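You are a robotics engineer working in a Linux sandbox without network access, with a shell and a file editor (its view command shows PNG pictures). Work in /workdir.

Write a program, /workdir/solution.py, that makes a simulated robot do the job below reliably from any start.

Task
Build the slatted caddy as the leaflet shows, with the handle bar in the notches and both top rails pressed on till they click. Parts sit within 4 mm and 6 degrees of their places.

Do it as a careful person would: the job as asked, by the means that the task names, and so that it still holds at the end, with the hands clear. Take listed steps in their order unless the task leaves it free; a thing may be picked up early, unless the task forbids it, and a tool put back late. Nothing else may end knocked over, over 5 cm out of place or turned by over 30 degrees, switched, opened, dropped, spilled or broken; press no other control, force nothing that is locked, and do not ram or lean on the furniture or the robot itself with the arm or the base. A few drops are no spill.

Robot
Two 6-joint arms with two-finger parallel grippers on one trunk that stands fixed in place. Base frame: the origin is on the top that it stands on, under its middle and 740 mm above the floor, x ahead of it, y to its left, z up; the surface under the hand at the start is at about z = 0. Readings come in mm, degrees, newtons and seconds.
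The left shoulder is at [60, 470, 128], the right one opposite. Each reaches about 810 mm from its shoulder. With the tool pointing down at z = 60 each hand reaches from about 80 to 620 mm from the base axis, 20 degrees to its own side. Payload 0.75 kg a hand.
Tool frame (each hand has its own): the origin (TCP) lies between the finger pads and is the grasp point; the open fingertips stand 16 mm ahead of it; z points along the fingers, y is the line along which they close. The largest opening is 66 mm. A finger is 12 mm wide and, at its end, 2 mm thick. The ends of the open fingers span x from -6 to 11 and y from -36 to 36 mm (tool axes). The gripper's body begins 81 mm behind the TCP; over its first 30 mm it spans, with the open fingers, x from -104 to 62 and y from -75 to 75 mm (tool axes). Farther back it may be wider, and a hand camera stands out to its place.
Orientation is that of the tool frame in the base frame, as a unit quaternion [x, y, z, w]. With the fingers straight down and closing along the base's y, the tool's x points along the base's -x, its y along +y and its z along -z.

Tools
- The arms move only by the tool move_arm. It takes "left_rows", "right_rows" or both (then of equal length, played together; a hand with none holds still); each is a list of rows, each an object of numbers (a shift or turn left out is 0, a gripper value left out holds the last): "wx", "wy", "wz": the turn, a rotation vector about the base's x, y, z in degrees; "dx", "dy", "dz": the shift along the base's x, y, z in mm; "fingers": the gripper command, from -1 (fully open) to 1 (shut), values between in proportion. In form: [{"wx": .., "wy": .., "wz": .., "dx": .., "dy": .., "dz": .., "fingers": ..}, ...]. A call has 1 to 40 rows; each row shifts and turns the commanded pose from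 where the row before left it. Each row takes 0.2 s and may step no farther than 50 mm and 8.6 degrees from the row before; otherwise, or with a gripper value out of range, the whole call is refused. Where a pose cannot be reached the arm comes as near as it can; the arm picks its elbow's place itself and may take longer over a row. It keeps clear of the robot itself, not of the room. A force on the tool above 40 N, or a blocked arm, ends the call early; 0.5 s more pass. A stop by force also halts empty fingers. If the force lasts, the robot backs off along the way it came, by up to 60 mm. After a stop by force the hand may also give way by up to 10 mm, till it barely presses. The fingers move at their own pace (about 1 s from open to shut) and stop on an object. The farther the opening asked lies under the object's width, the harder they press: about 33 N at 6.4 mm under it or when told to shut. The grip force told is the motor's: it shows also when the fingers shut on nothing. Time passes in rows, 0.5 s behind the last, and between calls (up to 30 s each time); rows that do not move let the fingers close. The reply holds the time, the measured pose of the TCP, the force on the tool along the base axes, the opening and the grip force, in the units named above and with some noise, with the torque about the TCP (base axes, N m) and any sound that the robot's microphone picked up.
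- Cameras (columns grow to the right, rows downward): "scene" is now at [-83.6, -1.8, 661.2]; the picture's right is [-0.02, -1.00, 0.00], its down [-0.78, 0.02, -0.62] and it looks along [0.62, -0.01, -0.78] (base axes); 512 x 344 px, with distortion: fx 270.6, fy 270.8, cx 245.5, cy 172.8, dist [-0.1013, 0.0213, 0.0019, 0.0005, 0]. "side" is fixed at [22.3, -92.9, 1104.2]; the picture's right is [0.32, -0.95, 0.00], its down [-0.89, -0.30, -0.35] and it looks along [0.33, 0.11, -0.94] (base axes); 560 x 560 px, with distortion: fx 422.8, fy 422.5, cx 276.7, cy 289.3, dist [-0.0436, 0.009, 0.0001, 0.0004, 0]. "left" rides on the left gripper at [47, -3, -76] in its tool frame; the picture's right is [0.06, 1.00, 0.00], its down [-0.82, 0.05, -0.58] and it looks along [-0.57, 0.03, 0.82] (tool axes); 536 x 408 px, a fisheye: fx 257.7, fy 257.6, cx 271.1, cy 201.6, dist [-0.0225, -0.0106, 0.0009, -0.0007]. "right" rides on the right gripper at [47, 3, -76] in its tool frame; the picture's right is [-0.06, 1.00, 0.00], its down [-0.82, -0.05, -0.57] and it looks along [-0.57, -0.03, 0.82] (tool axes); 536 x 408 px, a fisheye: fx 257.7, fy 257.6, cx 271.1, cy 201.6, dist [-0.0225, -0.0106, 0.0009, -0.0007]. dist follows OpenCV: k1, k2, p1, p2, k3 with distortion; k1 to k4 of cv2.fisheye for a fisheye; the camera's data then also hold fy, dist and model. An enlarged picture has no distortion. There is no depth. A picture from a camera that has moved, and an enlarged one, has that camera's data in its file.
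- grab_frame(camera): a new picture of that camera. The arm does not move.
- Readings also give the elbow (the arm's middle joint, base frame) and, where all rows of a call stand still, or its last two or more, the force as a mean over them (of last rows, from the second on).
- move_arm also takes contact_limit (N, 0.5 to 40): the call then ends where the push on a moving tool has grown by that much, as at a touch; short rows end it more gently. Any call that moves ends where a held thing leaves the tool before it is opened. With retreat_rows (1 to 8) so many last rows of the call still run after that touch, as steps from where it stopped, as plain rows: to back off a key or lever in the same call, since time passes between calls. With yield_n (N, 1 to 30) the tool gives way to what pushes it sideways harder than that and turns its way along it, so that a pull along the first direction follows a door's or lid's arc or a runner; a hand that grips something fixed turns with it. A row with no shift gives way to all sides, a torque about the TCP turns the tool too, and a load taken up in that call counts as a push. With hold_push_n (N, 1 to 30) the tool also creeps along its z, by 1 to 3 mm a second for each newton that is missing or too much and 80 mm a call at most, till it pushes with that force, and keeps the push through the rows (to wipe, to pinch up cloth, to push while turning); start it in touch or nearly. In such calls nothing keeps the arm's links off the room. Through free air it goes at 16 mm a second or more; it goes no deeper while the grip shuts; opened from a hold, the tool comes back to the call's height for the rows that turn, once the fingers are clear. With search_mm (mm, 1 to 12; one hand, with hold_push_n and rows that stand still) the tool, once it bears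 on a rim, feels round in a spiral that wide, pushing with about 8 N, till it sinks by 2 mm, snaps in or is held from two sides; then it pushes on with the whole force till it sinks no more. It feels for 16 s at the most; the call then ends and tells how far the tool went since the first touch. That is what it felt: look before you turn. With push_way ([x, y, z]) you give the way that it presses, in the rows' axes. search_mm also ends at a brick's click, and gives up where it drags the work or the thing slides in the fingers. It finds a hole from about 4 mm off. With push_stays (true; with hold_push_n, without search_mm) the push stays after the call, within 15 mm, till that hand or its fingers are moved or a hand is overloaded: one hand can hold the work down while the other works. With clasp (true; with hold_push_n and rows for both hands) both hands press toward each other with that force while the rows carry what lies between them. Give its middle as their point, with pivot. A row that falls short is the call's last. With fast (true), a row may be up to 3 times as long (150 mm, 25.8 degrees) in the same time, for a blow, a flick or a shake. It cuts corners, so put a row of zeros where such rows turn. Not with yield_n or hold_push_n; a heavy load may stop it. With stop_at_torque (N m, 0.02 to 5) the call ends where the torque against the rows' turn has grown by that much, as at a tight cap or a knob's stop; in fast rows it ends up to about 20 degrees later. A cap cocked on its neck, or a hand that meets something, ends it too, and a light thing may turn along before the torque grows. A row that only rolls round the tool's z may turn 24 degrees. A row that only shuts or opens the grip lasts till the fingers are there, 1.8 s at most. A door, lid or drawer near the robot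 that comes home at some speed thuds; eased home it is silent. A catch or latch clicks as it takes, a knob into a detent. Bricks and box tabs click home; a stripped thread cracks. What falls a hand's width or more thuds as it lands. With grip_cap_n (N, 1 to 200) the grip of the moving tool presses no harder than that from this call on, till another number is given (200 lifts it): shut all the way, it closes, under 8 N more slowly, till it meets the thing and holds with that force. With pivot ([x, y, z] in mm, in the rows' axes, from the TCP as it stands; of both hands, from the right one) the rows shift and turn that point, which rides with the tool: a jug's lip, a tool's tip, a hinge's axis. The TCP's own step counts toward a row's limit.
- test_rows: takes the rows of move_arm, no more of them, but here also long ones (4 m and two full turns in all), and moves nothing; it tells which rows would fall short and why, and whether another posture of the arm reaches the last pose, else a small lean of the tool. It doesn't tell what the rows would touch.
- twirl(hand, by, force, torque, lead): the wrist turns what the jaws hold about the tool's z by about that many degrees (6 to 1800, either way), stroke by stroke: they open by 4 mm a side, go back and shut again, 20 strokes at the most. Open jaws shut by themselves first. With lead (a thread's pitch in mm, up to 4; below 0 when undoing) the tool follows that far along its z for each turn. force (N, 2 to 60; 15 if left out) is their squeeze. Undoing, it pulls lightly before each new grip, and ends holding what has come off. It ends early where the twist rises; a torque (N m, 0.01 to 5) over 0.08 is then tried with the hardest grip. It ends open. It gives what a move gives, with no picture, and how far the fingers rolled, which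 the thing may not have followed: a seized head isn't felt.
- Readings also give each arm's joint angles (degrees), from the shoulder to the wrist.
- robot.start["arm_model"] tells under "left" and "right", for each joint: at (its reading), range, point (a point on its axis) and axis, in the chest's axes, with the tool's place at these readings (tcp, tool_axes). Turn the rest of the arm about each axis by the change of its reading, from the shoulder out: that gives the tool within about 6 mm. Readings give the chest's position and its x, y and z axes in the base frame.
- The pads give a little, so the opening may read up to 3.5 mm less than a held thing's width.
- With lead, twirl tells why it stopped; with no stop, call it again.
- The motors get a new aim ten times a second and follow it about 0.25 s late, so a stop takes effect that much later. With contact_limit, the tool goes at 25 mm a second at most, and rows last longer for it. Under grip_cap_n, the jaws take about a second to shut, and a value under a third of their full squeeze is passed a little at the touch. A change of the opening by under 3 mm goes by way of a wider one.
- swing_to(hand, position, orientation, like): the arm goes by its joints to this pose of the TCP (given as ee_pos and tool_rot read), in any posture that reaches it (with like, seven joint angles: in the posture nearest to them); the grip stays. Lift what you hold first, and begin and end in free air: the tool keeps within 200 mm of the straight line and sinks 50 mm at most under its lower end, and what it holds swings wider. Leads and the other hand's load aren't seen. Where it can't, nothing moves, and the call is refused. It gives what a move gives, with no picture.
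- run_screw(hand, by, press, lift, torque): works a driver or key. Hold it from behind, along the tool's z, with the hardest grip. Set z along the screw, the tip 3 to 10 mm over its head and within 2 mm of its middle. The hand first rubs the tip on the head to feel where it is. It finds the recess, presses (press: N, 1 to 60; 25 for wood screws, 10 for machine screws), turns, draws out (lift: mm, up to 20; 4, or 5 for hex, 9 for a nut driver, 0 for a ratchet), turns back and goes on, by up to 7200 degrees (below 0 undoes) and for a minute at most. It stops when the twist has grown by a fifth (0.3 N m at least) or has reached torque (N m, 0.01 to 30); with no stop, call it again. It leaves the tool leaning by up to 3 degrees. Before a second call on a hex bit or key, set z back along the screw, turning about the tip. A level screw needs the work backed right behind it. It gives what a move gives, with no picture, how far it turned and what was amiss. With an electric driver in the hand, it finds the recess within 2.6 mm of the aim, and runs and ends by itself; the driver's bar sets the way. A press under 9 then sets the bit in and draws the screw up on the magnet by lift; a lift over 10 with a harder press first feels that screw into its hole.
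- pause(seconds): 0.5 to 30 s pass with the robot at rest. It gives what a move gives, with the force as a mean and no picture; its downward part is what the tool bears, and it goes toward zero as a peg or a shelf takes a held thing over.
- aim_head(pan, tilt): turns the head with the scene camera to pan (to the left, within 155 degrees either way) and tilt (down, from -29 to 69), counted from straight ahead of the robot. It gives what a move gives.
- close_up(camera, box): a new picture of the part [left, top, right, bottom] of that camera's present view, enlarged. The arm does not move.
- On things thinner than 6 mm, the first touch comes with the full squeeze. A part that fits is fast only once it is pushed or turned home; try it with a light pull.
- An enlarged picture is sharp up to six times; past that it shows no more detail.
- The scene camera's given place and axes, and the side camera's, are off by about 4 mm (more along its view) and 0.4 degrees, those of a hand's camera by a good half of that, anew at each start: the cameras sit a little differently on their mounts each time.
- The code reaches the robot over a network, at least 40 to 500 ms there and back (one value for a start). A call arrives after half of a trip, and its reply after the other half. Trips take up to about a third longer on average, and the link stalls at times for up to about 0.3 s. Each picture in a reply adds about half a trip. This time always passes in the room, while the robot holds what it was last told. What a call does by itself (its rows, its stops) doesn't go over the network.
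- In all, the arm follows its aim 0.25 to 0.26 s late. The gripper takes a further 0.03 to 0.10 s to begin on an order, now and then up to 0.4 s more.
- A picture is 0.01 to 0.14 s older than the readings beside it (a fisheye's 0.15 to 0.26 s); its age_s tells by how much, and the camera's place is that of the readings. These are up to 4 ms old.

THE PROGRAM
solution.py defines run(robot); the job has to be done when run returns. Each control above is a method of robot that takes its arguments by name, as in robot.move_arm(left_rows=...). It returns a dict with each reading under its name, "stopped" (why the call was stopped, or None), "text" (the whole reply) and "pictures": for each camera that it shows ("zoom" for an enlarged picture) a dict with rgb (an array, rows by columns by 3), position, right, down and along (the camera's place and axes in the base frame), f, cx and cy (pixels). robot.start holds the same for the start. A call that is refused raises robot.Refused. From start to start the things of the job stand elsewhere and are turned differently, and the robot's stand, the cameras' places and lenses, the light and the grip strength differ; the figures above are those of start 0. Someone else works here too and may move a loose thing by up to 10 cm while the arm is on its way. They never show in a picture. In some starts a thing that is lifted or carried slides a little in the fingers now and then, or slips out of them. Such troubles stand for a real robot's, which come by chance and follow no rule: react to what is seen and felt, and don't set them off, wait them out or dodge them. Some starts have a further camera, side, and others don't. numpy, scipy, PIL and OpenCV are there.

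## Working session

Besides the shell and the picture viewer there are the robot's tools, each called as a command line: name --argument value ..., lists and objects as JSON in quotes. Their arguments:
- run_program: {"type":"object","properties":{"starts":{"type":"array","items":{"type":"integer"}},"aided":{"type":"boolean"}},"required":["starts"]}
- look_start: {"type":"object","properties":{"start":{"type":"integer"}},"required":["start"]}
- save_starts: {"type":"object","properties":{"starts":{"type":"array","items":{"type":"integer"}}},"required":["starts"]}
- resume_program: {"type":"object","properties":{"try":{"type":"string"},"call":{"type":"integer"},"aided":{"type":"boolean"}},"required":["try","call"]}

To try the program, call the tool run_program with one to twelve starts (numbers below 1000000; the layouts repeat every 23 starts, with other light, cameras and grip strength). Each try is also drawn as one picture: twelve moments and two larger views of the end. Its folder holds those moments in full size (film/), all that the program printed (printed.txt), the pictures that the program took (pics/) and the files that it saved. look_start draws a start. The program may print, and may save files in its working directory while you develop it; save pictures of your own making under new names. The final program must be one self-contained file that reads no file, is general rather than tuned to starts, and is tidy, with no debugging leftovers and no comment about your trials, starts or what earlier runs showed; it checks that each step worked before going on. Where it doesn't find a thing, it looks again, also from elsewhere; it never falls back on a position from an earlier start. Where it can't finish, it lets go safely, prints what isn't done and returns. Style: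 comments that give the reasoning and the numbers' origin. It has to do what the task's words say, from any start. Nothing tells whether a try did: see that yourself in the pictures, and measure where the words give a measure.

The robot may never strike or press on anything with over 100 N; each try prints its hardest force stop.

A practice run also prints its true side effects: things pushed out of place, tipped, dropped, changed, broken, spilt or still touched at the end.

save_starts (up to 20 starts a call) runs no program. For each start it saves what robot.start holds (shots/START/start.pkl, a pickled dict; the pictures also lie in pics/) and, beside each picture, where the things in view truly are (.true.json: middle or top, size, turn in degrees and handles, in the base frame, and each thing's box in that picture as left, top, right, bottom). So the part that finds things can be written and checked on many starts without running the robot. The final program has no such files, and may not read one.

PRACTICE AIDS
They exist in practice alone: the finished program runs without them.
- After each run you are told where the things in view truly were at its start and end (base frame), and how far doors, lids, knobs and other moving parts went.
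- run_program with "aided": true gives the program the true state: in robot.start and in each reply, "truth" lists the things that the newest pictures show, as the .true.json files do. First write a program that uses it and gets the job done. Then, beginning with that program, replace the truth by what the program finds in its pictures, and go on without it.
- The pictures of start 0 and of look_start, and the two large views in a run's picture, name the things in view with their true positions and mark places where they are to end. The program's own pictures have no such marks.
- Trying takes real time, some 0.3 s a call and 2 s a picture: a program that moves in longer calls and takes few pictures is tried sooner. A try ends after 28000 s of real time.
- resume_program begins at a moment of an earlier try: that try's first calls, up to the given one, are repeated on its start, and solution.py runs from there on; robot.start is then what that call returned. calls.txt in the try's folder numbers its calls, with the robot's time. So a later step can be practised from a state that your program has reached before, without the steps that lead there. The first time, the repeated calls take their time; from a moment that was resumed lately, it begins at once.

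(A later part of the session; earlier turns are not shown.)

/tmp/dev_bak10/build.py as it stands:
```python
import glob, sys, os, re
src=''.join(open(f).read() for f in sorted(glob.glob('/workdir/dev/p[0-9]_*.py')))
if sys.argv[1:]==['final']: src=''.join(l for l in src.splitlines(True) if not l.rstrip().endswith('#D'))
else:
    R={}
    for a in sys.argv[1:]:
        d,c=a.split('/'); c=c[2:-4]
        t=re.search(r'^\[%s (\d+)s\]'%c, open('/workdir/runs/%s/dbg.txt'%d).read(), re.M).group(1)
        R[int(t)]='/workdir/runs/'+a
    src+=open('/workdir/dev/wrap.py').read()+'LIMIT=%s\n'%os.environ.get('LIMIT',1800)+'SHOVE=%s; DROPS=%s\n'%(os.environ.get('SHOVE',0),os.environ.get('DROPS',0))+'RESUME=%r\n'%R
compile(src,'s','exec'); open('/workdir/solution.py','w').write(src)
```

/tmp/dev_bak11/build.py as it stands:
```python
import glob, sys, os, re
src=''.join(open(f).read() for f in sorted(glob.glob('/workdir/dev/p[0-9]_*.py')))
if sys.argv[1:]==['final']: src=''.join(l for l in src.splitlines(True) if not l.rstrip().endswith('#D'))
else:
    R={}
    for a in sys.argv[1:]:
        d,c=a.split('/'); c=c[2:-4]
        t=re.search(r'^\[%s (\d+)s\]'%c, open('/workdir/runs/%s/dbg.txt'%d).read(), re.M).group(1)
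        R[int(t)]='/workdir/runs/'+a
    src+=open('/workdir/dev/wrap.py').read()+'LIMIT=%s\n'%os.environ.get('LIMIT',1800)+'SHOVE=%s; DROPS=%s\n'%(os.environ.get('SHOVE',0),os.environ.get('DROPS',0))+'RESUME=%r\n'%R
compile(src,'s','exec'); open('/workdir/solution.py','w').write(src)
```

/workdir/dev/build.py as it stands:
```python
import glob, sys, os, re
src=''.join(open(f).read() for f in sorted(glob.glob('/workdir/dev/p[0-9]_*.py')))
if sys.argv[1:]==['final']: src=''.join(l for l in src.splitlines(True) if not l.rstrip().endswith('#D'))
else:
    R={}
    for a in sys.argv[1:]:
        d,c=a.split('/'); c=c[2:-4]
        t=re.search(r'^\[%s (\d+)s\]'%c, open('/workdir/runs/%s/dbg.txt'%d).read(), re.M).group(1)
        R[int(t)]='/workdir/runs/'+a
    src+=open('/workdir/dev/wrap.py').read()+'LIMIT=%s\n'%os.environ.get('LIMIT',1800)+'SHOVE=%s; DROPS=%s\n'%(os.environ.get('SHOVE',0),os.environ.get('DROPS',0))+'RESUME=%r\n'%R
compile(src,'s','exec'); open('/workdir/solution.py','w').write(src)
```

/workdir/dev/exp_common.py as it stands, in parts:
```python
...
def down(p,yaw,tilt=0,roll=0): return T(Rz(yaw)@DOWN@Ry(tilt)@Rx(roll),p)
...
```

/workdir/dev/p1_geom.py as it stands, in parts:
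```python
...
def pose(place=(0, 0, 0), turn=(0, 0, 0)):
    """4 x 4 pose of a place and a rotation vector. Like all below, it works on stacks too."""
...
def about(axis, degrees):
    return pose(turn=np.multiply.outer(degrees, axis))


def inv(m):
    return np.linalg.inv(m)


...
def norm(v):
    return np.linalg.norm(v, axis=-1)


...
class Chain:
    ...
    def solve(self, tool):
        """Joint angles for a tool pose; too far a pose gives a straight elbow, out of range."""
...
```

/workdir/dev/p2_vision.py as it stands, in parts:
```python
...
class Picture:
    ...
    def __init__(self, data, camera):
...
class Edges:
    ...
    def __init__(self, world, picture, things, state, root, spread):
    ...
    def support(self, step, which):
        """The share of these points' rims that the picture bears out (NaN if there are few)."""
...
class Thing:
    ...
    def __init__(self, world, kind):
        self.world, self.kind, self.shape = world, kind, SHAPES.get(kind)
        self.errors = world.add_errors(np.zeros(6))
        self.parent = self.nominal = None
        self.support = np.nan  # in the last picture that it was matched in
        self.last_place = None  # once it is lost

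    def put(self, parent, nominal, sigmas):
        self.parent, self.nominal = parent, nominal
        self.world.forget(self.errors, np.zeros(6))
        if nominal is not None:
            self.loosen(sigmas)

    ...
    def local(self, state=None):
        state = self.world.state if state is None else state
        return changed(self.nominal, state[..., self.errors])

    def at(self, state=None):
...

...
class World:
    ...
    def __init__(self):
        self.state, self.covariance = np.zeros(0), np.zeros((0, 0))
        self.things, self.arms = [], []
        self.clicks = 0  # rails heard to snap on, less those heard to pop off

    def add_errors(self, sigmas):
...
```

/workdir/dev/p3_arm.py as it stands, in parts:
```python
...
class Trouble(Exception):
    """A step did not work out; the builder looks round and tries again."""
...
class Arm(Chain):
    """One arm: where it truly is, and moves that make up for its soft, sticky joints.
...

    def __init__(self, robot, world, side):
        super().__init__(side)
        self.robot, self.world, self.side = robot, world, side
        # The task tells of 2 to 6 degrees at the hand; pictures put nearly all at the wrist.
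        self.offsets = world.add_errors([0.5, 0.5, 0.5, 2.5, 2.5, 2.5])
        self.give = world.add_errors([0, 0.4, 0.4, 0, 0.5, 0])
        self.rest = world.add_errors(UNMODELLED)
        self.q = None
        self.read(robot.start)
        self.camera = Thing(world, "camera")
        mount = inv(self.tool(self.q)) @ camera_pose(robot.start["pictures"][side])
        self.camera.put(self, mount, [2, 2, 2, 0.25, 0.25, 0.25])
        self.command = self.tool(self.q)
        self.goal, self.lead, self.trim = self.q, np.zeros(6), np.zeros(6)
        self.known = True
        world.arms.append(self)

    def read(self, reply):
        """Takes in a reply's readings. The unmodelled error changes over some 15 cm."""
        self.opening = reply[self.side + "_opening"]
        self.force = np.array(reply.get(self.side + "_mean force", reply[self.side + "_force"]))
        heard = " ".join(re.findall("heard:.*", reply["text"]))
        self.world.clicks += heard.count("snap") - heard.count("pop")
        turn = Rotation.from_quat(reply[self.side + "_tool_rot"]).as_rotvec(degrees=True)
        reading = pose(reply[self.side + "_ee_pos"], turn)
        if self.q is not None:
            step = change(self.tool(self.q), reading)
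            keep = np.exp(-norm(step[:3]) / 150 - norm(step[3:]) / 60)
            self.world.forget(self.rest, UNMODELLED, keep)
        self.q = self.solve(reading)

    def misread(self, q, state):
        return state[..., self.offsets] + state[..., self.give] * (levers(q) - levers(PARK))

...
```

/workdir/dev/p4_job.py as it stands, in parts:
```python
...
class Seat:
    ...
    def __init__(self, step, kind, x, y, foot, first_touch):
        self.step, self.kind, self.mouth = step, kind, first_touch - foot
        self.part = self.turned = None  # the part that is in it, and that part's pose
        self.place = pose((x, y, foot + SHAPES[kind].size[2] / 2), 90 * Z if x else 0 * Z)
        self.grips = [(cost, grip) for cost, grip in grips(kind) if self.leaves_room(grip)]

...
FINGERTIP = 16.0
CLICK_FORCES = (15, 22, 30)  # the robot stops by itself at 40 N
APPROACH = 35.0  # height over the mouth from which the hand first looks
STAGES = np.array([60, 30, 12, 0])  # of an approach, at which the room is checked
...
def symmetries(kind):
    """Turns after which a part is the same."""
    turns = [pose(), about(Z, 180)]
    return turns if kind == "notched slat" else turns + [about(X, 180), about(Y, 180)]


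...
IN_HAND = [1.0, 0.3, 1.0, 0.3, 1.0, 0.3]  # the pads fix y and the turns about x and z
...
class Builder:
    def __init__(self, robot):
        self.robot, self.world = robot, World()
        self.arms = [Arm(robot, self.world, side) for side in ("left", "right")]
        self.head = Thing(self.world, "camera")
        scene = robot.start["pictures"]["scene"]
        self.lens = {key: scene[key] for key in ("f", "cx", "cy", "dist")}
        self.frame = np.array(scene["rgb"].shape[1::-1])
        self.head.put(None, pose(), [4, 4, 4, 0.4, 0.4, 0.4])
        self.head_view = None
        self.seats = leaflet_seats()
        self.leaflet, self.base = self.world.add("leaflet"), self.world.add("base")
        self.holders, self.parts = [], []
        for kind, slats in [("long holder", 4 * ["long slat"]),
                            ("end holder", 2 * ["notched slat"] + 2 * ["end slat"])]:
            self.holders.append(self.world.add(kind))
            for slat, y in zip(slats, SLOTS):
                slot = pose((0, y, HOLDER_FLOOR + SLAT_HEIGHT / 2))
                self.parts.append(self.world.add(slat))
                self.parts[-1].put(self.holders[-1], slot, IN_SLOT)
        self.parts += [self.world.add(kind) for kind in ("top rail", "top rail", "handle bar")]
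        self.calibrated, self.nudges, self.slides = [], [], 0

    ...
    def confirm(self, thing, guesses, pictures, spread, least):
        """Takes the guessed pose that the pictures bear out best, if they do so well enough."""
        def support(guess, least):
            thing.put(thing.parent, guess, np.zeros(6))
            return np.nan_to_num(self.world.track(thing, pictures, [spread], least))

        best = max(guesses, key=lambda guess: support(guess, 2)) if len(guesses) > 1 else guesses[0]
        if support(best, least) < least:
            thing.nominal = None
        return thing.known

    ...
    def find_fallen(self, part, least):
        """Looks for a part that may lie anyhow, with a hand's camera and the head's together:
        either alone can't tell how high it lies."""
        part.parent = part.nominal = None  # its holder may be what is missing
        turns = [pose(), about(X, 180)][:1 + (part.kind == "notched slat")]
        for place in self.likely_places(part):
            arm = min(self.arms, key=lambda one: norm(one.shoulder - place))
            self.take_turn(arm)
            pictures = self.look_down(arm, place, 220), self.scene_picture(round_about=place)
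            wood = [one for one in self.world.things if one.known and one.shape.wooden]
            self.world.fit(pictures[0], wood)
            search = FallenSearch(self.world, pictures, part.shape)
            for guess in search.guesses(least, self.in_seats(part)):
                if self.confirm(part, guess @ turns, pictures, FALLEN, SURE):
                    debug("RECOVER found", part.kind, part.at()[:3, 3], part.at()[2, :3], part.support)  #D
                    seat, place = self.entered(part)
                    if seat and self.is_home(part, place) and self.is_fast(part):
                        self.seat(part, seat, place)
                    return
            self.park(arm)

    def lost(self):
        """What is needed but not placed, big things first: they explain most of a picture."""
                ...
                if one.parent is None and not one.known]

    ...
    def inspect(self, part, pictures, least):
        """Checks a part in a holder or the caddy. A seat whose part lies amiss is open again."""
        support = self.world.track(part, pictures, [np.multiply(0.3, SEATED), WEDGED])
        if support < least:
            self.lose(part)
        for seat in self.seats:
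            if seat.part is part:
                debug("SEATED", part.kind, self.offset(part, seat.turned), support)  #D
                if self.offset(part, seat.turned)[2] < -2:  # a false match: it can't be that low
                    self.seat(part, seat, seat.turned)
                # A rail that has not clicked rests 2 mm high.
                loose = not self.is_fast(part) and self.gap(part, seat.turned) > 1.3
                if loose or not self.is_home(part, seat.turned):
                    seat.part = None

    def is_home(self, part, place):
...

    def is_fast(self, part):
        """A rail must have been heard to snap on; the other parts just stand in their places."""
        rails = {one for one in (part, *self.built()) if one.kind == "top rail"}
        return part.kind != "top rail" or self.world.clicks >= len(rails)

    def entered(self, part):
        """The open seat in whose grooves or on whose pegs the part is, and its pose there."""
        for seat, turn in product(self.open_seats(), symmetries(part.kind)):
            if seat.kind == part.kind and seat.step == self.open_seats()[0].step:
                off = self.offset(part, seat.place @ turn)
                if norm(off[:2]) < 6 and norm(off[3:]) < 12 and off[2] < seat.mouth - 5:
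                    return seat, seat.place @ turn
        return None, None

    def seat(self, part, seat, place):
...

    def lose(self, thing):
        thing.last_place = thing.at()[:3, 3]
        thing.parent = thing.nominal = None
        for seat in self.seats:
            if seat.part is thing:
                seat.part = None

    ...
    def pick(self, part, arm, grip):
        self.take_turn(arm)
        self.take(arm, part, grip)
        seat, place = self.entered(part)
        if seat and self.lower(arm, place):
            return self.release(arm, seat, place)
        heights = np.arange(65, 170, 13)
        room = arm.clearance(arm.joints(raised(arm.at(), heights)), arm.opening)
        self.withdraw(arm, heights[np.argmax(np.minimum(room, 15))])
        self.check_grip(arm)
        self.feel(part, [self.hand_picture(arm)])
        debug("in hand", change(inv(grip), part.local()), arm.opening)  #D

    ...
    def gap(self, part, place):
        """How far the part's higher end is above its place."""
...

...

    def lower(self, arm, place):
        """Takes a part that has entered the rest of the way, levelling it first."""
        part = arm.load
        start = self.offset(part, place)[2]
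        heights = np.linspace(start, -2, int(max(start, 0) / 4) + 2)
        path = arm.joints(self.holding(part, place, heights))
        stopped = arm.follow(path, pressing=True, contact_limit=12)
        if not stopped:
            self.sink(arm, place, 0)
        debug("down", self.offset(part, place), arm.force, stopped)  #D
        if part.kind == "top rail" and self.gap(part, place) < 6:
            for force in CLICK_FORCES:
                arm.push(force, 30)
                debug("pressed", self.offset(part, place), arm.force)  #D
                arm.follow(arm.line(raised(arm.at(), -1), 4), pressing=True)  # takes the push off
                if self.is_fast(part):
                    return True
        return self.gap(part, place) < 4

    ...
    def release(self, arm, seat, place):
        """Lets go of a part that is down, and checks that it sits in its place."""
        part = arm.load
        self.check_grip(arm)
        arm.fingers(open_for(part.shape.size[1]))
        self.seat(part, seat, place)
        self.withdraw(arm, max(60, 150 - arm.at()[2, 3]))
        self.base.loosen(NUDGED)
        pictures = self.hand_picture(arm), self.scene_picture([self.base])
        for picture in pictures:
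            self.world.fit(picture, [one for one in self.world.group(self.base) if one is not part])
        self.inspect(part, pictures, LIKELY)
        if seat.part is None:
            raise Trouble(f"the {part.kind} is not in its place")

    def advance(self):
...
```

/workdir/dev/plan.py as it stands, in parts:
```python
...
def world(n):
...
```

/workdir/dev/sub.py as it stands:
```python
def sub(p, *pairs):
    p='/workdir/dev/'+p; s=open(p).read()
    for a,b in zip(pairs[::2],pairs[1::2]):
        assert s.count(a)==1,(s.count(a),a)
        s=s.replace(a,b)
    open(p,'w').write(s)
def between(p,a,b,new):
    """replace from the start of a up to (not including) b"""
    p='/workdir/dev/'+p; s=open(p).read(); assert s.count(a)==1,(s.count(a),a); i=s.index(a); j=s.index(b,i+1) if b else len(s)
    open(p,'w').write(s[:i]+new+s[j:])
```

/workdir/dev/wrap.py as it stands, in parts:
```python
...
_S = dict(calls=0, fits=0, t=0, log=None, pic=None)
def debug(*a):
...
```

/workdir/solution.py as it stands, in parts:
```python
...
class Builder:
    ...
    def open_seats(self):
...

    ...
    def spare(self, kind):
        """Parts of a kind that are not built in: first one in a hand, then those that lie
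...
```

```bash
cd /workdir && rm -rf /tmp/dev_bak12 && cp -r dev /tmp/dev_bak12 && cd dev && python - <<'EOF'
from sub import sub, between
sub('p2_vision.py',
'''        self.last_place = None  # once it is lost
''','''        self.last_place, self.last_up = None, Z  # once it is lost
''',
'''        self.clicks = 0  # rails heard to snap on, less those heard to pop off
''','')
sub('p3_arm.py',
'''    def __init__(self, robot, world, side):
        super().__init__(side)
        self.robot, self.world, self.side = robot, world, side
''','''    def __init__(self, robot, world, side, hear):
        super().__init__(side)
        self.robot, self.world, self.side, self.hear = robot, world, side, hear
''',
'''        heard = " ".join(re.findall("heard:.*", reply["text"]))
        self.world.clicks += heard.count("snap") - heard.count("pop")
''','',
'''        self.q = self.solve(reading)
''','''        self.q = self.solve(reading)
        for sounds in re.findall("heard:.*", reply["text"]):
            self.hear(self, sounds)
''')
sub('p4_job.py',
'''        self.part = self.turned = None  # the part that is in it, and that part's pose
''','''        self.part = self.turned = None  # the part that is in it, and that part's pose
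        self.needs_click = kind == "top rail"  # until one is heard
''',
'''CLICK_FORCES = (15, 22, 30)  # the robot stops by itself at 40 N
''','''CLICK_FORCES = (15, 22)  # a rail takes 5 to 10 N; much over 22 it slides in the fingers
''',
'''    """Turns after which a part is the same."""
    turns = [pose(), about(Z, 180)]
    return turns if kind == "notched slat" else turns + [about(X, 180), about(Y, 180)]
''','''    """Turns after which a part fits as well. A rail looks the same from both faces, but only
    clicks with that face up which it had on the table."""
    turns = [pose(), about(Z, 180)]
    sided = kind in ("notched slat", "top rail")
    return turns if sided else turns + [about(X, 180), about(Y, 180)]
''',
'''[Arm(robot, self.world, side) for side''','''[Arm(robot, self.world, side, self.hear) for side''',
'''        if support(best, least) < least:
''','''        # Most likely a rail has not turned over while it was lost. In doubt it is taken to lie
        # right side up, which pressing it on will tell.
        if thing.kind == "top rail" and not thing.parent:
            best = best if best[:3, 2] @ (thing.last_up + Z / 2) > 0 else best @ about(X, 180)
        if support(best, least) < least:
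''',
'''self.is_home(part, place) and self.is_fast(part):''','''self.is_home(part, place) and not seat.needs_click:''',
'''                # A rail that has not clicked rests 2 mm high.
                loose = not self.is_fast(part) and self.gap(part, seat.turned) > 1.3
                if loose or not self.is_home(part, seat.turned):
''','''                if seat.needs_click or not self.is_home(part, seat.turned):
''',
'''        thing.last_place = thing.at()[:3, 3]
''','''        thing.last_place, thing.last_up = thing.at()[:3, 3], thing.at()[:3, 2]
''',
'''        if seat and self.lower(arm, place):
            return self.release(arm, seat, place)
''','''        if seat and self.lower(arm, seat, place):
            if not seat.needs_click:
                return self.release(arm, seat, place)
            # Down on its pegs and pressed with a fresh grip, yet silent: it is upside down.
            part.put(arm, part.local() @ about(X, 180), IN_HAND)
''',
'''    def lower(self, arm, place):
''','''    def lower(self, arm, seat, place):
''',
'''                if self.is_fast(part):
''','''                if not seat.needs_click:
''',
'''and self.lower(arm, place):
                break''','''and self.lower(arm, seat, place):
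                break''',
'''            raise Trouble(f"the {part.kind} is not in its place")
''','''            amiss = "has not clicked" if seat.needs_click else "is not in its place"
            raise Trouble(f"the {part.kind} {amiss}")
''')
between('p4_job.py','    def is_fast(self, part):','    def entered(self, part):','''    def hear(self, arm, sounds):
        """Notes a rail snapping on or popping off, which it does where the hand is. Only the
        sound tells: a rail that is upside down sits just as low without being fast."""
        for sound in re.findall("snap|pop", sounds) if self.base.known else ():
            hand = (inv(self.base.at()) @ arm.at())[:3, 3]
            seats = [seat for seat in self.seats if seat.kind == "top rail"]
            min(seats, key=lambda seat: norm(seat.place[:3, 3] - hand)).needs_click = sound == "pop"

''')
EOF
cat wrap.py; grep -n "Arm(" *.py
```

```text
# ======================= development harness =======================
import pickle, os, io, time, traceback, json, sys
np.set_printoptions(precision=1, suppress=True, linewidth=250)
_S = dict(calls=0, fits=0, t=0, log=None, pic=None)
def debug(*a):
    print(f"[{_S['calls']} {_S['t']:.0f}s]", *a, file=_S['log'], flush=True)
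class _Pick(pickle.Pickler):
    def persistent_id(self, o):
        if isinstance(o, Shape): return 'shape:' + next(k for k, v in SHAPES.items() if v is o)
        if isinstance(o, _Robot): return 'robot'
        if isinstance(o, Picture): return None
    def reducer_override(self, o):
        if isinstance(o, type) and o.__name__ in ('Builder', 'World', 'Arm', 'Thing', 'Seat'): return (eval, (f'__import__("builtins")._ns["{o.__name__}"]',))
        return NotImplemented
def _load(f, robot=None, ns=None):
    import builtins; builtins._ns = ns or globals()
    class U(pickle.Unpickler):
        def persistent_load(self, k): return robot if k == 'robot' else builtins._ns['SHAPES'][k[6:]]
    return U(open(f, 'rb')).load()
def checkpoint(b):
    _Pick(open(f"ck{_S['calls']}.pkl", 'wb')).dump(b); debug('checkpoint')
class _Robot:
    def __init__(s, r): s._r = r; s.start = r.start; s.Refused = r.Refused
    def __getattr__(s, name):
        def call(**k):
            if time.time() - _S['t0'] > LIMIT: raise SystemError('real time limit')
            D = _S.get('drop')
            if D and name == 'move_arm' and D[0] + '_rows' in k:
                key = D[0] + '_rows'; rows = k[key]; i = max(int((D[1] - _S['t']) / 0.2), 0)
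                if 'fingers' in rows[0]: _S['drop'] = None
                elif i < len(rows) - 2:
                    _S['drop'] = None; rows = [dict(r) for r in rows[:i + 4]]; rows[i]['fingers'] = max(1 - (D[2] + 5) / 33, -1)
                    _S['calls'] += 2; s._r.move_arm(**{key: rows}); o = s._r.move_arm(**{key: [{'fingers': 1}]}); o['stopped'] = 'induced drop'; _S['t'] = o['time']; debug('INDUCED', _S['t'] - D[3], o[D[0] + '_ee_pos']); return o
            _S['calls'] += 1; o = getattr(s._r, name)(**k); _S['t'] = o.get('time', _S['t'])
            extra = [l for l in o['text'].split('\n') if not l.startswith(('left_', 'right_', 'time', 'chest', 'head pan', 'left joints', 'right joints'))]
            if extra and name not in ('close_up', 'test_rows'): debug('TEXT', name, extra)
            if name == 'test_rows' and 'every row' not in o['text']: debug('test', o['text'][:150])
            if 'truth' in o: _S['truth'] = o.pop('truth')
            return o
        return call
_pinit = Picture.__init__
def _init(s, data, camera):
    _pinit(s, data, camera); s.meta = {k: v for k, v in data.items() if k != 'rgb'}; s.meta['call'] = _S['calls']
Picture.__init__ = _init
_fit = World.fit
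def _logfit(w, picture, things, *a, **k):
    _S['fits'] += 1; n = _S['fits']
    _Pick(open(f"fits/{n}.pkl", 'wb')).dump((w, picture.meta, picture.camera, things))
    b = inv(picture.camera.at()) @ things[0].at(); s = _fit(w, picture, things, *a, **k); c = change(b, inv(picture.camera.at()) @ things[0].at())
    debug(f"   fit{n} {picture.camera.parent.side if picture.camera.parent else 'scene'} {things[0].kind}x{len(things)} {s:.2f} d={norm(c[:3]):.1f}/{norm(c[3:]):.1f}"); return s
World.fit = _logfit
_follow = Arm.follow
def _logfollow(a, path, *x, **k):
    q0, aim0, t0 = a.q.copy(), a.solve(a.command), _S['t']; r = _follow(a, path, *x, **k)
    _S['mv'].write(json.dumps(dict(call=_S['calls'], side=a.side, n=len(path), dt=_S['t'] - t0, q0=q0.tolist(), aim0=aim0.tolist(), want=np.array(path[-1]).tolist(), q=a.q.tolist(), aim=a.solve(a.command).tolist(), f=a.force.tolist(), stop=r, fn=sys._getframe(1).f_code.co_name)) + '\n'); _S['mv'].flush(); return r
Arm.follow = _logfollow
Thing.last_place = None; Builder.slides = 3; World.clicks = 0; Builder.nudges = []
_take = Builder.take; _rng = []
def _droptake(b, arm, part, grip):
    first = part.parent not in b.arms; _take(b, arm, part, grip)
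    if not _rng: _rng.append(np.random.default_rng(int(abs(arm.q[0]) * 1e4) + _S['calls']))
    if first and not getattr(part, 'dropped', 0) and _rng[0].random() < DROPS:
        part.dropped = 1; _S['drop'] = (arm.side, _S['t'] + _rng[0].uniform(1.0, 10), arm.opening, _S['t'])
Builder.take = _droptake
_ff = Builder.find_fallen
def _logff(b, part, least):
    _Pick(open(f"ff{_S['calls']}.pkl", 'wb')).dump((b, part)); _ff(b, part, least)
    debug('TRUTH', [(t['name'], t['centre'], t.get('yaw')) for t in _S.get('truth', []) if t['name'].split()[-1] == part.kind.split()[-1] and part.last_place is not None and norm(np.array(t['centre'][:2]) - (part.at()[:2, 3] if part.known else part.last_place[:2])) < (30 if part.known else 150)])
Builder.find_fallen = _logff
_run = run
def run(robot):
    os.makedirs('fits', exist_ok=True); _S['log'] = open('dbg.txt', 'w'); _S['mv'] = open('mv.txt', 'w'); r = _Robot(robot); t0 = _S['t0'] = time.time()
    try:
        if RESUME:
            assert robot.start['time'] > 1, 'resume build used on a fresh start'
            ck = RESUME[min(RESUME, key=lambda t: abs(t - robot.start['time']))]; print(ck[-22:])
            _S['calls'] = int(ck.split('ck')[-1][:-4]); _load(ck, r).build()
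        else: _run(r)
    except Exception:
        debug(traceback.format_exc()); print(traceback.format_exc()[-200:])
    print('real %.0fs cpu %.0fs' % (time.time() - t0, time.process_time()))
_add = Builder.add_part
def _shoveadd(b):
    # dev only: the robot itself drags the caddy to a bad place, then forgets that it did
    if SHOVE and not _S.get('shoved'):
        if 'at' not in _S: _S['rg'] = np.random.default_rng(int(abs(b.arms[0].q[0]) * 1e4) + int(b.base.at()[0, 3] * 100)); _S['at'] = _S['rg'].integers(1, 11)
        if len(b.built()) >= _S['at']:
            _S['shoved'] = 1; now = b.base.at(); best = None
            for k in range(150):
                a = _S['rg'].uniform(0, 6.283); r = _S['rg'].uniform(70, 125); step = np.array([r * np.cos(a), r * np.sin(a), 0, 0, 0, _S['rg'].uniform(-20, 20)])
                if (b.base_room(changed(now, np.linspace(.2, 1, 6)[:, None] * step)) >= min(b.base_room(now) - 1, 5)).all():
                    c = b.awkwardness(changed(now, step)[None])[0]
                    if best is None or c > best[0]: best = c, step
            way = best and b.sliding(best[1]); debug('SHOVE', len(b.built()), best, b.awkwardness(now[None]), bool(way))
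            if way:
                b.slide_base(*way); b.back_off(); b.base.put(None, now, SHOVED); checkpoint(b); raise Trouble('shoved')
    _add(b)
Builder.add_part = _shoveadd
findtest.py:7:    r=R(); r.start=pickle.load(open(f'shots/{n}/start.pkl','rb')); W=World(); arms=[Arm(r,W,s) for s in('left','right')]
p3_arm.py:45:class Arm(Chain):
p4_job.py:172:        self.arms = [Arm(robot, self.world, side, self.hear) for side in ("left", "right")]
```

```bash
cd /workdir && cat >> dev/wrap.py <<'EOF'
_adv = Builder.advance
def _flipadv(b):
    # dev only: believe that a rail lies upside down, so that the robot really turns it the wrong way up
    if FLIP and b.open_seats()[0].kind == 'top rail' and not _S.get('flipped'):
        which = int(abs(b.base.at()[0, 3]) * 1000) % 2
        if len(b.open_seats()) <= 1 + which and b.spare('top rail'):
            _S['flipped'] = 1; p = b.spare('top rail')[0]; p.nominal = p.nominal @ about(X, 180); debug('FLIPPED belief')
    _adv(b)
Builder.advance = _flipadv
_build = Builder.build
def _endbuild(b):
    _build(b); b.robot.grab_frame(camera='scene')
    print('rails', [(t['centre'][2], t['tilt']) for t in _S.get('truth', []) if 'rail' in t['name']], [s.needs_click for s in b.seats[-2:]])
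Builder.build = _endbuild
EOF
sed -i "s|+'RESUME=%r\\\\n'%R|+'FLIP=%s\\\\n'%os.environ.get('FLIP',0)+'RESUME=%r\\\\n'%R|" dev/build.py && grep -c FLIP dev/build.py && sed -i 's/World.clicks = 0; //' dev/wrap.py && FLIP=1 LIMIT=2400 python dev/build.py && tail -4 solution.py
```

```text
1
LIMIT=2400
SHOVE=0; DROPS=0
FLIP=1
RESUME={}
```

run_program --starts '[288,289,293,298,299,306,309,310]' --aided true

```text
start 288: the program ran to its end; ended at 963 s after 540 calls; force stops 0; side effects: none; picture: runs/047_start288/film.png
truly, at the start (base frame, mm): caddy base middle [295.0, -19.0, 59.0], turned 78.0 degrees; long side slat middle [219.0, 226.0, 31.0], turned -83.0 degrees; plain end slat middle [368.0, -276.0, 31.0], turned -90.0 degrees; long side slat middle [270.0, 232.0, 31.0], turned -83.0 degrees; plain end slat middle [316.0, -276.0, 31.0], turned -90.0 degrees; long side slat middle [322.0, 238.0, 31.0], turned -83.0 degrees; notched end slat middle [264.0, -275.0, 31.0], turned -90.0 degrees; long side slat middle [374.0, 244.0, 31.0], turned -83.0 degrees; notched end slat middle [212.0, -275.0, 31.0], turned -90.0 degrees; handle bar middle [528.0, 323.0, 9.0], turned -165.0 degrees; top rail middle [251.0, -402.0, 8.0], turned -84.0 degrees; top rail middle [232.0, -540.0, 8.0], turned -121.0 degrees; slat holder middle [296.0, 235.0, 10.0], turned -83.0 degrees; leaflet middle [573.0, -28.0, 133.0], turned -88.0 degrees; slat holder middle [290.0, -276.0, 10.0], turned -90.0 degrees
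truly, at the end (base frame, mm): caddy base middle [200.0, -37.0, 59.0], turned 116.0 degrees; long side slat middle [257.0, -12.0, 39.0], turned -65.0 degrees; plain end slat middle [157.0, 53.0, 39.0], turned 26.0 degrees; long side slat middle [145.0, -66.0, 39.0], turned -64.0 degrees; plain end slat middle [244.0, -128.0, 39.0], turned -154.0 degrees; long side slat middle [256.0, -11.0, 84.0], turned -64.0 degrees; notched end slat middle [244.0, -127.0, 84.0], turned -155.0 degrees; long side slat middle [145.0, -65.0, 84.0], turned -64.0 degrees; notched end slat middle [158.0, 54.0, 84.0], turned 25.0 degrees; handle bar middle [201.0, -37.0, 97.0], turned 116.0 degrees; top rail middle [245.0, -130.0, 114.0], turned 116.0 degrees; top rail middle [156.0, 56.0, 114.0], turned -64.0 degrees; slat holder middle [290.0, -276.0, 10.0], turned -90.0 degrees; slat holder middle [296.0, 235.0, 10.0], turned -83.0 degrees
Setback: the right arm was held up (stopped in row 7 (right hand): the held thing left the tool; the commanded pose is now the measured one).
Setback: the notched slat does not go in.
Setback: the right arm was held up (stopped in row 25 (right hand): the held thing left the tool; the commanded pose is now the measured one).
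Setback: the right arm was held up (stopped in row 19 (right hand): the held thing left the tool; the commanded pose is now the measured one).
The caddy is built.
rails [(114.0, 0), (114.0, 0)] [False, False]
real 869s cpu 132s

start 289: the program ran to its end; ended at 1024 s after 507 calls; force stops 0; side effects: none; picture: runs/047_start289/film.png
truly, at the start (base frame, mm): caddy base middle [215.0, 0.0, 59.0], turned -49.0 degrees; long side slat middle [160.0, 309.0, 31.0], turned -114.0 degrees; plain end slat middle [309.0, -224.0, 31.0], turned -88.0 degrees; long side slat middle [207.0, 288.0, 31.0], turned -114.0 degrees; plain end slat middle [257.0, -225.0, 31.0], turned -88.0 degrees; long side slat middle [255.0, 267.0, 31.0], turned -114.0 degrees; notched end slat middle [205.0, -227.0, 31.0], turned -88.0 degrees; long side slat middle [303.0, 246.0, 31.0], turned -114.0 degrees; notched end slat middle [153.0, -229.0, 31.0], turned -88.0 degrees; handle bar middle [498.0, 380.0, 9.0], turned 71.0 degrees; top rail middle [450.0, -323.0, 8.0], turned 7.0 degrees; top rail middle [300.0, -414.0, 8.0], turned -64.0 degrees; leaflet middle [541.0, -1.0, 133.0], turned -97.0 degrees; slat holder middle [231.0, -226.0, 10.0], turned -88.0 degrees; slat holder middle [231.0, 278.0, 10.0], turned -114.0 degrees
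truly, at the end (base frame, mm): caddy base middle [215.0, 0.0, 59.0], turned -49.0 degrees; long side slat middle [262.0, 40.0, 39.0], turned 131.0 degrees; plain end slat middle [150.0, 77.0, 39.0], turned 41.0 degrees; long side slat middle [169.0, -42.0, 39.0], turned 131.0 degrees; plain end slat middle [281.0, -75.0, 39.0], turned -139.0 degrees; long side slat middle [262.0, 41.0, 84.0], turned -49.0 degrees; notched end slat middle [150.0, 77.0, 84.0], turned 41.0 degrees; long side slat middle [169.0, -41.0, 84.0], turned -49.0 degrees; notched end slat middle [280.0, -76.0, 84.0], turned -139.0 degrees; handle bar middle [215.0, -1.0, 97.0], turned 130.0 degrees; top rail middle [148.0, 78.0, 114.0], turned 131.0 degrees; top rail middle [282.0, -78.0, 114.0], turned 131.0 degrees; slat holder middle [231.0, 278.0, 10.0], turned -114.0 degrees; slat holder middle [231.0, -226.0, 10.0], turned -88.0 degrees
Setback: the top rail has not clicked.
The caddy is built.
rails [(114.0, 0), (114.0, 0)] [False, False]
real 881s cpu 100s

start 293: the program ran to its end; ended at 1097 s after 576 calls; force stops 0; side effects: none; picture: runs/047_start293/film.png
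truly, at the start (base frame, mm): caddy base middle [237.0, -36.0, 59.0], turned -42.0 degrees; long side slat middle [145.0, 210.0, 31.0], turned -75.0 degrees; plain end slat middle [376.0, -263.0, 31.0], turned -90.0 degrees; long side slat middle [195.0, 223.0, 31.0], turned -75.0 degrees; plain end slat middle [324.0, -263.0, 31.0], turned -90.0 degrees; long side slat middle [245.0, 237.0, 31.0], turned -75.0 degrees; notched end slat middle [272.0, -263.0, 31.0], turned -90.0 degrees; long side slat middle [296.0, 250.0, 31.0], turned -75.0 degrees; notched end slat middle [220.0, -262.0, 31.0], turned -90.0 degrees; handle bar middle [485.0, 267.0, 9.0], turned 16.0 degrees; top rail middle [422.0, -75.0, 8.0], turned -1.0 degrees; top rail middle [370.0, -401.0, 8.0], turned 101.0 degrees; slat holder middle [220.0, 230.0, 10.0], turned -75.0 degrees; slat holder middle [298.0, -263.0, 10.0], turned -90.0 degrees; leaflet middle [606.0, -36.0, 133.0], turned -85.0 degrees
truly, at the end (base frame, mm): caddy base middle [238.0, -34.0, 59.0], turned -42.0 degrees; long side slat middle [279.0, 11.0, 39.0], turned -42.0 degrees; plain end slat middle [164.0, 33.0, 39.0], turned 49.0 degrees; long side slat middle [197.0, -82.0, 39.0], turned -42.0 degrees; plain end slat middle [312.0, -101.0, 39.0], turned -132.0 degrees; long side slat middle [279.0, 12.0, 84.0], turned 138.0 degrees; notched end slat middle [312.0, -102.0, 84.0], turned -132.0 degrees; long side slat middle [197.0, -82.0, 84.0], turned 138.0 degrees; notched end slat middle [163.0, 32.0, 84.0], turned 48.0 degrees; handle bar middle [238.0, -36.0, 97.0], turned 138.0 degrees; top rail middle [161.0, 34.0, 114.0], turned -42.0 degrees; top rail middle [315.0, -103.0, 114.0], turned -42.0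 degrees; slat holder middle [298.0, -263.0, 10.0], turned -90.0 degrees; slat holder middle [222.0, 231.0, 10.0], turned -76.0 degrees
Setback: the top rail has not clicked.
Setback: the top rail has not clicked.
The caddy is built.
rails [(114.0, 0), (114.0, 0)] [False, False]
real 944s cpu 123s

start 298: the program ran to its end; ended at 1239 s after 628 calls; force stops 0; side effects: none; picture: runs/047_start298/film.png
truly, at the start (base frame, mm): caddy base middle [255.0, -113.0, 59.0], turned 9.0 degrees; long side slat middle [204.0, 137.0, 31.0], turned -94.0 degrees; plain end slat middle [299.0, -285.0, 31.0], turned -84.0 degrees; long side slat middle [255.0, 133.0, 31.0], turned -94.0 degrees; plain end slat middle [247.0, -290.0, 31.0], turned -84.0 degrees; long side slat middle [307.0, 129.0, 31.0], turned -94.0 degrees; notched end slat middle [195.0, -295.0, 31.0], turned -84.0 degrees; long side slat middle [359.0, 125.0, 31.0], turned -94.0 degrees; notched end slat middle [143.0, -300.0, 31.0], turned -84.0 degrees; handle bar middle [490.0, 180.0, 9.0], turned -86.0 degrees; top rail middle [457.0, -415.0, 8.0], turned 96.0 degrees; top rail middle [239.0, -432.0, 8.0], turned -104.0 degrees; slat holder middle [281.0, 131.0, 10.0], turned -94.0 degrees; slat holder middle [221.0, -292.0, 10.0], turned -84.0 degrees; leaflet middle [602.0, -159.0, 133.0], turned -91.0 degrees
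truly, at the end (base frame, mm): caddy base middle [235.0, -49.0, 59.0], turned -7.0 degrees; long side slat middle [242.0, 12.0, 39.0], turned -7.0 degrees; plain end slat middle [334.0, -60.0, 39.0], turned -97.0 degrees; long side slat middle [227.0, -111.0, 39.0], turned 173.0 degrees; plain end slat middle [135.0, -36.0, 39.0], turned -97.0 degrees; long side slat middle [243.0, 12.0, 84.0], turned -7.0 degrees; notched end slat middle [135.0, -36.0, 84.0], turned 83.0 degrees; long side slat middle [228.0, -110.0, 84.0], turned 173.0 degrees; notched end slat middle [334.0, -61.0, 84.0], turned 83.0 degrees; handle bar middle [235.0, -49.0, 97.0], turned -7.0 degrees; top rail middle [132.0, -36.0, 114.0], turned 173.0 degrees; top rail middle [337.0, -62.0, 114.0], turned 173.0 degrees; slat holder middle [221.0, -292.0, 10.0], turned -84.0 degrees
Setback: the top rail has not clicked.
The caddy is built.
rails [(114.0, 0), (114.0, 0)] [False, False]
real 1020s cpu 136s

start 299: the program ran to its end; ended at 1050 s after 541 calls; force stops 0; side effects: none; picture: runs/047_start299/film.png
truly, at the start (base frame, mm): caddy base middle [249.0, 59.0, 59.0], turned 142.0 degrees; long side slat middle [205.0, 372.0, 31.0], turned -101.0 degrees; plain end slat middle [378.0, -170.0, 31.0], turned -90.0 degrees; long side slat middle [256.0, 362.0, 31.0], turned -101.0 degrees; plain end slat middle [326.0, -170.0, 31.0], turned -90.0 degrees; long side slat middle [307.0, 352.0, 31.0], turned -101.0 degrees; notched end slat middle [274.0, -170.0, 31.0], turned -90.0 degrees; long side slat middle [358.0, 342.0, 31.0], turned -101.0 degrees; notched end slat middle [222.0, -170.0, 31.0], turned -90.0 degrees; handle bar middle [640.0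, 339.0, 9.0], turned -58.0 degrees; top rail middle [196.0, -295.0, 8.0], turned 113.0 degrees; top rail middle [411.0, -397.0, 8.0], turned 34.0 degrees; slat holder middle [282.0, 357.0, 10.0], turned -101.0 degrees; slat holder middle [300.0, -170.0, 10.0], turned -90.0 degrees
truly, at the end (base frame, mm): caddy base middle [238.0, 16.0, 59.0], turned 150.0 degrees; long side slat middle [209.0, -39.0, 39.0], turned 150.0 degrees; plain end slat middle [152.0, 67.0, 39.0], turned 61.0 degrees; long side slat middle [270.0, 69.0, 39.0], turned -30.0 degrees; plain end slat middle [326.0, -33.0, 39.0], turned -119.0 degrees; long side slat middle [270.0, 69.0, 84.0], turned -30.0 degrees; notched end slat middle [151.0, 66.0, 84.0], turned -120.0 degrees; long side slat middle [208.0, -39.0, 84.0], turned -30.0 degrees; notched end slat middle [325.0, -35.0, 84.0], turned -120.0 degrees; handle bar middle [239.0, 15.0, 97.0], turned -30.0 degrees; top rail middle [149.0, 67.0, 114.0], turned -30.0 degrees; top rail middle [328.0, -35.0, 114.0], turned 150.0 degrees; slat holder middle [281.0, 357.0, 10.0], turned -101.0 degrees
Setback: the base is not where it was.
Setback: the top rail has not clicked.
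The caddy is built.
rails [(114.0, 0), (114.0, 0)] [False, False]
real 895s cpu 121s

start 306: the program ran to its end; ended at 1101 s after 574 calls; force stops 0; side effects: none; picture: runs/047_start306/film.png
truly, at the start (base frame, mm): caddy base middle [277.0, -65.0, 59.0], turned -173.0 degrees; long side slat middle [124.0, 191.0, 31.0], turned -72.0 degrees; plain end slat middle [378.0, -270.0, 31.0], turned -90.0 degrees; long side slat middle [174.0, 207.0, 31.0], turned -72.0 degrees; plain end slat middle [326.0, -270.0, 31.0], turned -90.0 degrees; long side slat middle [223.0, 224.0, 31.0], turned -72.0 degrees; notched end slat middle [274.0, -270.0, 31.0], turned -90.0 degrees; long side slat middle [272.0, 240.0, 31.0], turned -72.0 degrees; notched end slat middle [222.0, -270.0, 31.0], turned -90.0 degrees; handle bar middle [406.0, 311.0, 9.0], turned 61.0 degrees; top rail middle [47.0, -239.0, 8.0], turned -82.0 degrees; top rail middle [312.0, -396.0, 8.0], turned 89.0 degrees; leaflet middle [551.0, -55.0, 133.0], turned -97.0 degrees; slat holder middle [198.0, 216.0, 10.0], turned -72.0 degrees; slat holder middle [300.0, -270.0, 10.0], turned -90.0 degrees
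truly, at the end (base frame, mm): caddy base middle [231.0, -29.0, 59.0], turned 128.0 degrees; long side slat middle [280.0, 8.0, 39.0], turned -52.0 degrees; plain end slat middle [169.0, 50.0, 39.0], turned 38.0 degrees; long side slat middle [183.0, -69.0, 39.0], turned -52.0 degrees; plain end slat middle [294.0, -107.0, 39.0], turned 38.0 degrees; long side slat middle [280.0, 8.0, 84.0], turned -52.0 degrees; notched end slat middle [169.0, 50.0, 84.0], turned -142.0 degrees; long side slat middle [183.0, -69.0, 84.0], turned 128.0 degrees; notched end slat middle [292.0, -109.0, 84.0], turned 38.0 degrees; handle bar middle [231.0, -30.0, 97.0], turned 128.0 degrees; top rail middle [167.0, 51.0, 114.0], turned -52.0 degrees; top rail middle [295.0, -110.0, 114.0], turned 129.0 degrees; slat holder middle [300.0, -270.0, 10.0], turned -90.0 degrees; slat holder middle [199.0, 216.0, 10.0], turned -72.0 degrees
Setback: the top rail has not clicked.
The caddy is built.
rails [(114.0, 0), (114.0, 0)] [False, False]
real 887s cpu 105s

start 309: the program ran to its end; ended at 1204 s after 564 calls; force stops 0; side effects: none; picture: runs/047_start309/film.png
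truly, at the start (base frame, mm): caddy base middle [187.0, -56.0, 59.0], turned 106.0 degrees; long side slat middle [123.0, 305.0, 31.0], turned -124.0 degrees; plain end slat middle [278.0, -270.0, 31.0], turned -90.0 degrees; long side slat middle [166.0, 276.0, 31.0], turned -124.0 degrees; plain end slat middle [226.0, -270.0, 31.0], turned -90.0 degrees; long side slat middle [209.0, 247.0, 31.0], turned -124.0 degrees; notched end slat middle [174.0, -270.0, 31.0], turned -90.0 degrees; long side slat middle [252.0, 218.0, 31.0], turned -124.0 degrees; notched end slat middle [122.0, -270.0, 31.0], turned -90.0 degrees; handle bar middle [352.0, 205.0, 9.0], turned -89.0 degrees; top rail middle [276.0, -365.0, 8.0], turned -88.0 degrees; top rail middle [355.0, -504.0, 8.0], turned -163.0 degrees; leaflet middle [519.0, -85.0, 133.0], turned -90.0 degrees; slat holder middle [187.0, 261.0, 10.0], turned -124.0 degrees; slat holder middle [200.0, -270.0, 10.0], turned -90.0 degrees
truly, at the end (base frame, mm): caddy base middle [188.0, -58.0, 59.0], turned 106.0 degrees; long side slat middle [248.0, -42.0, 39.0], turned 105.0 degrees; plain end slat middle [162.0, 40.0, 39.0], turned 16.0 degrees; long side slat middle [128.0, -76.0, 39.0], turned 105.0 degrees; plain end slat middle [216.0, -153.0, 39.0], turned -164.0 degrees; long side slat middle [248.0, -42.0, 84.0], turned 105.0 degrees; notched end slat middle [161.0, 39.0, 84.0], turned 16.0 degrees; long side slat middle [128.0, -75.0, 84.0], turned 105.0 degrees; notched end slat middle [215.0, -154.0, 84.0], turned -164.0 degrees; handle bar middle [188.0, -59.0, 97.0], turned -74.0 degrees; top rail middle [160.0, 42.0, 114.0], turned 105.0 degrees; top rail middle [215.0, -157.0, 114.0],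 turned -74.0 degrees; slat holder middle [200.0, -270.0, 10.0], turned -90.0 degrees; slat holder middle [187.0, 262.0, 10.0], turned -124.0 degrees
Setback: the right arm was held up (None).
Setback: the top rail has not clicked.
The caddy is built.
rails [(114.0, 0), (114.0, 0)] [False, False]
real 985s cpu 108s

start 310: the program ran to its end; ended at 3118 s after 1444 calls; force stops 0; side effects: none; picture: runs/047_start310/film.png
truly, at the start (base frame, mm): caddy base middle [358.0, -3.0, 59.0], turned 0.0 degrees; long side slat middle [109.0, 215.0, 31.0], turned -99.0 degrees; plain end slat middle [373.0, -156.0, 31.0], turned -91.0 degrees; long side slat middle [161.0, 207.0, 31.0], turned -99.0 degrees; plain end slat middle [321.0, -156.0, 31.0], turned -91.0 degrees; long side slat middle [212.0, 199.0, 31.0], turned -99.0 degrees; notched end slat middle [269.0, -155.0, 31.0], turned -91.0 degrees; long side slat middle [263.0, 191.0, 31.0], turned -99.0 degrees; notched end slat middle [217.0, -155.0, 31.0], turned -91.0 degrees; handle bar middle [360.0, 323.0, 9.0], turned 81.0 degrees; top rail middle [379.0, -297.0, 8.0], turned -97.0 degrees; top rail middle [371.0, -388.0, 8.0], turned -102.0 degrees; slat holder middle [295.0, -156.0, 10.0], turned -91.0 degrees; slat holder middle [186.0, 203.0, 10.0], turned -99.0 degrees; leaflet middle [624.0, 113.0, 133.0], turned -90.0 degrees
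truly, at the end (base frame, mm): caddy base middle [312.0, 39.0, 59.0], turned 0.0 degrees; long side slat middle [313.0, 101.0, 39.0], turned 0.0 degrees; plain end slat middle [412.0, 40.0, 39.0], turned 90.0 degrees; long side slat middle [312.0, -23.0, 39.0], turned 180.0 degrees; plain end slat middle [212.0, 40.0, 39.0], turned -90.0 degrees; long side slat middle [311.0, 101.0, 84.0], turned 0.0 degrees; notched end slat middle [412.0, 40.0, 84.0], turned -90.0 degrees; long side slat middle [311.0, -23.0, 84.0], turned 180.0 degrees; notched end slat middle [211.0, 40.0, 84.0], turned -90.0 degrees; handle bar middle [312.0, 41.0, 97.0], turned 180.0 degrees; top rail middle [517.0, -416.0, 8.0], turned -83.0 degrees; top rail middle [209.0, 39.0, 114.0], turned 0.0 degrees
Setback: the top rail does not go in.
Setback: the top rail can't be put in as it is held.
Setback: the top rail can't be put in as it is held.
Setback: the top rail has slipped in the fingers.
Setback: the top rail does not go in.
Setback: the top rail does not go in.
Setback: the top rail does not go in.
Setback: the top rail does not go in.
Setback: the top rail does not go in.
Not done. Not in place: top rail.
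rails [(8.0, 180), (114.0, 0)] [False, True]
real 2302s cpu 220s
```

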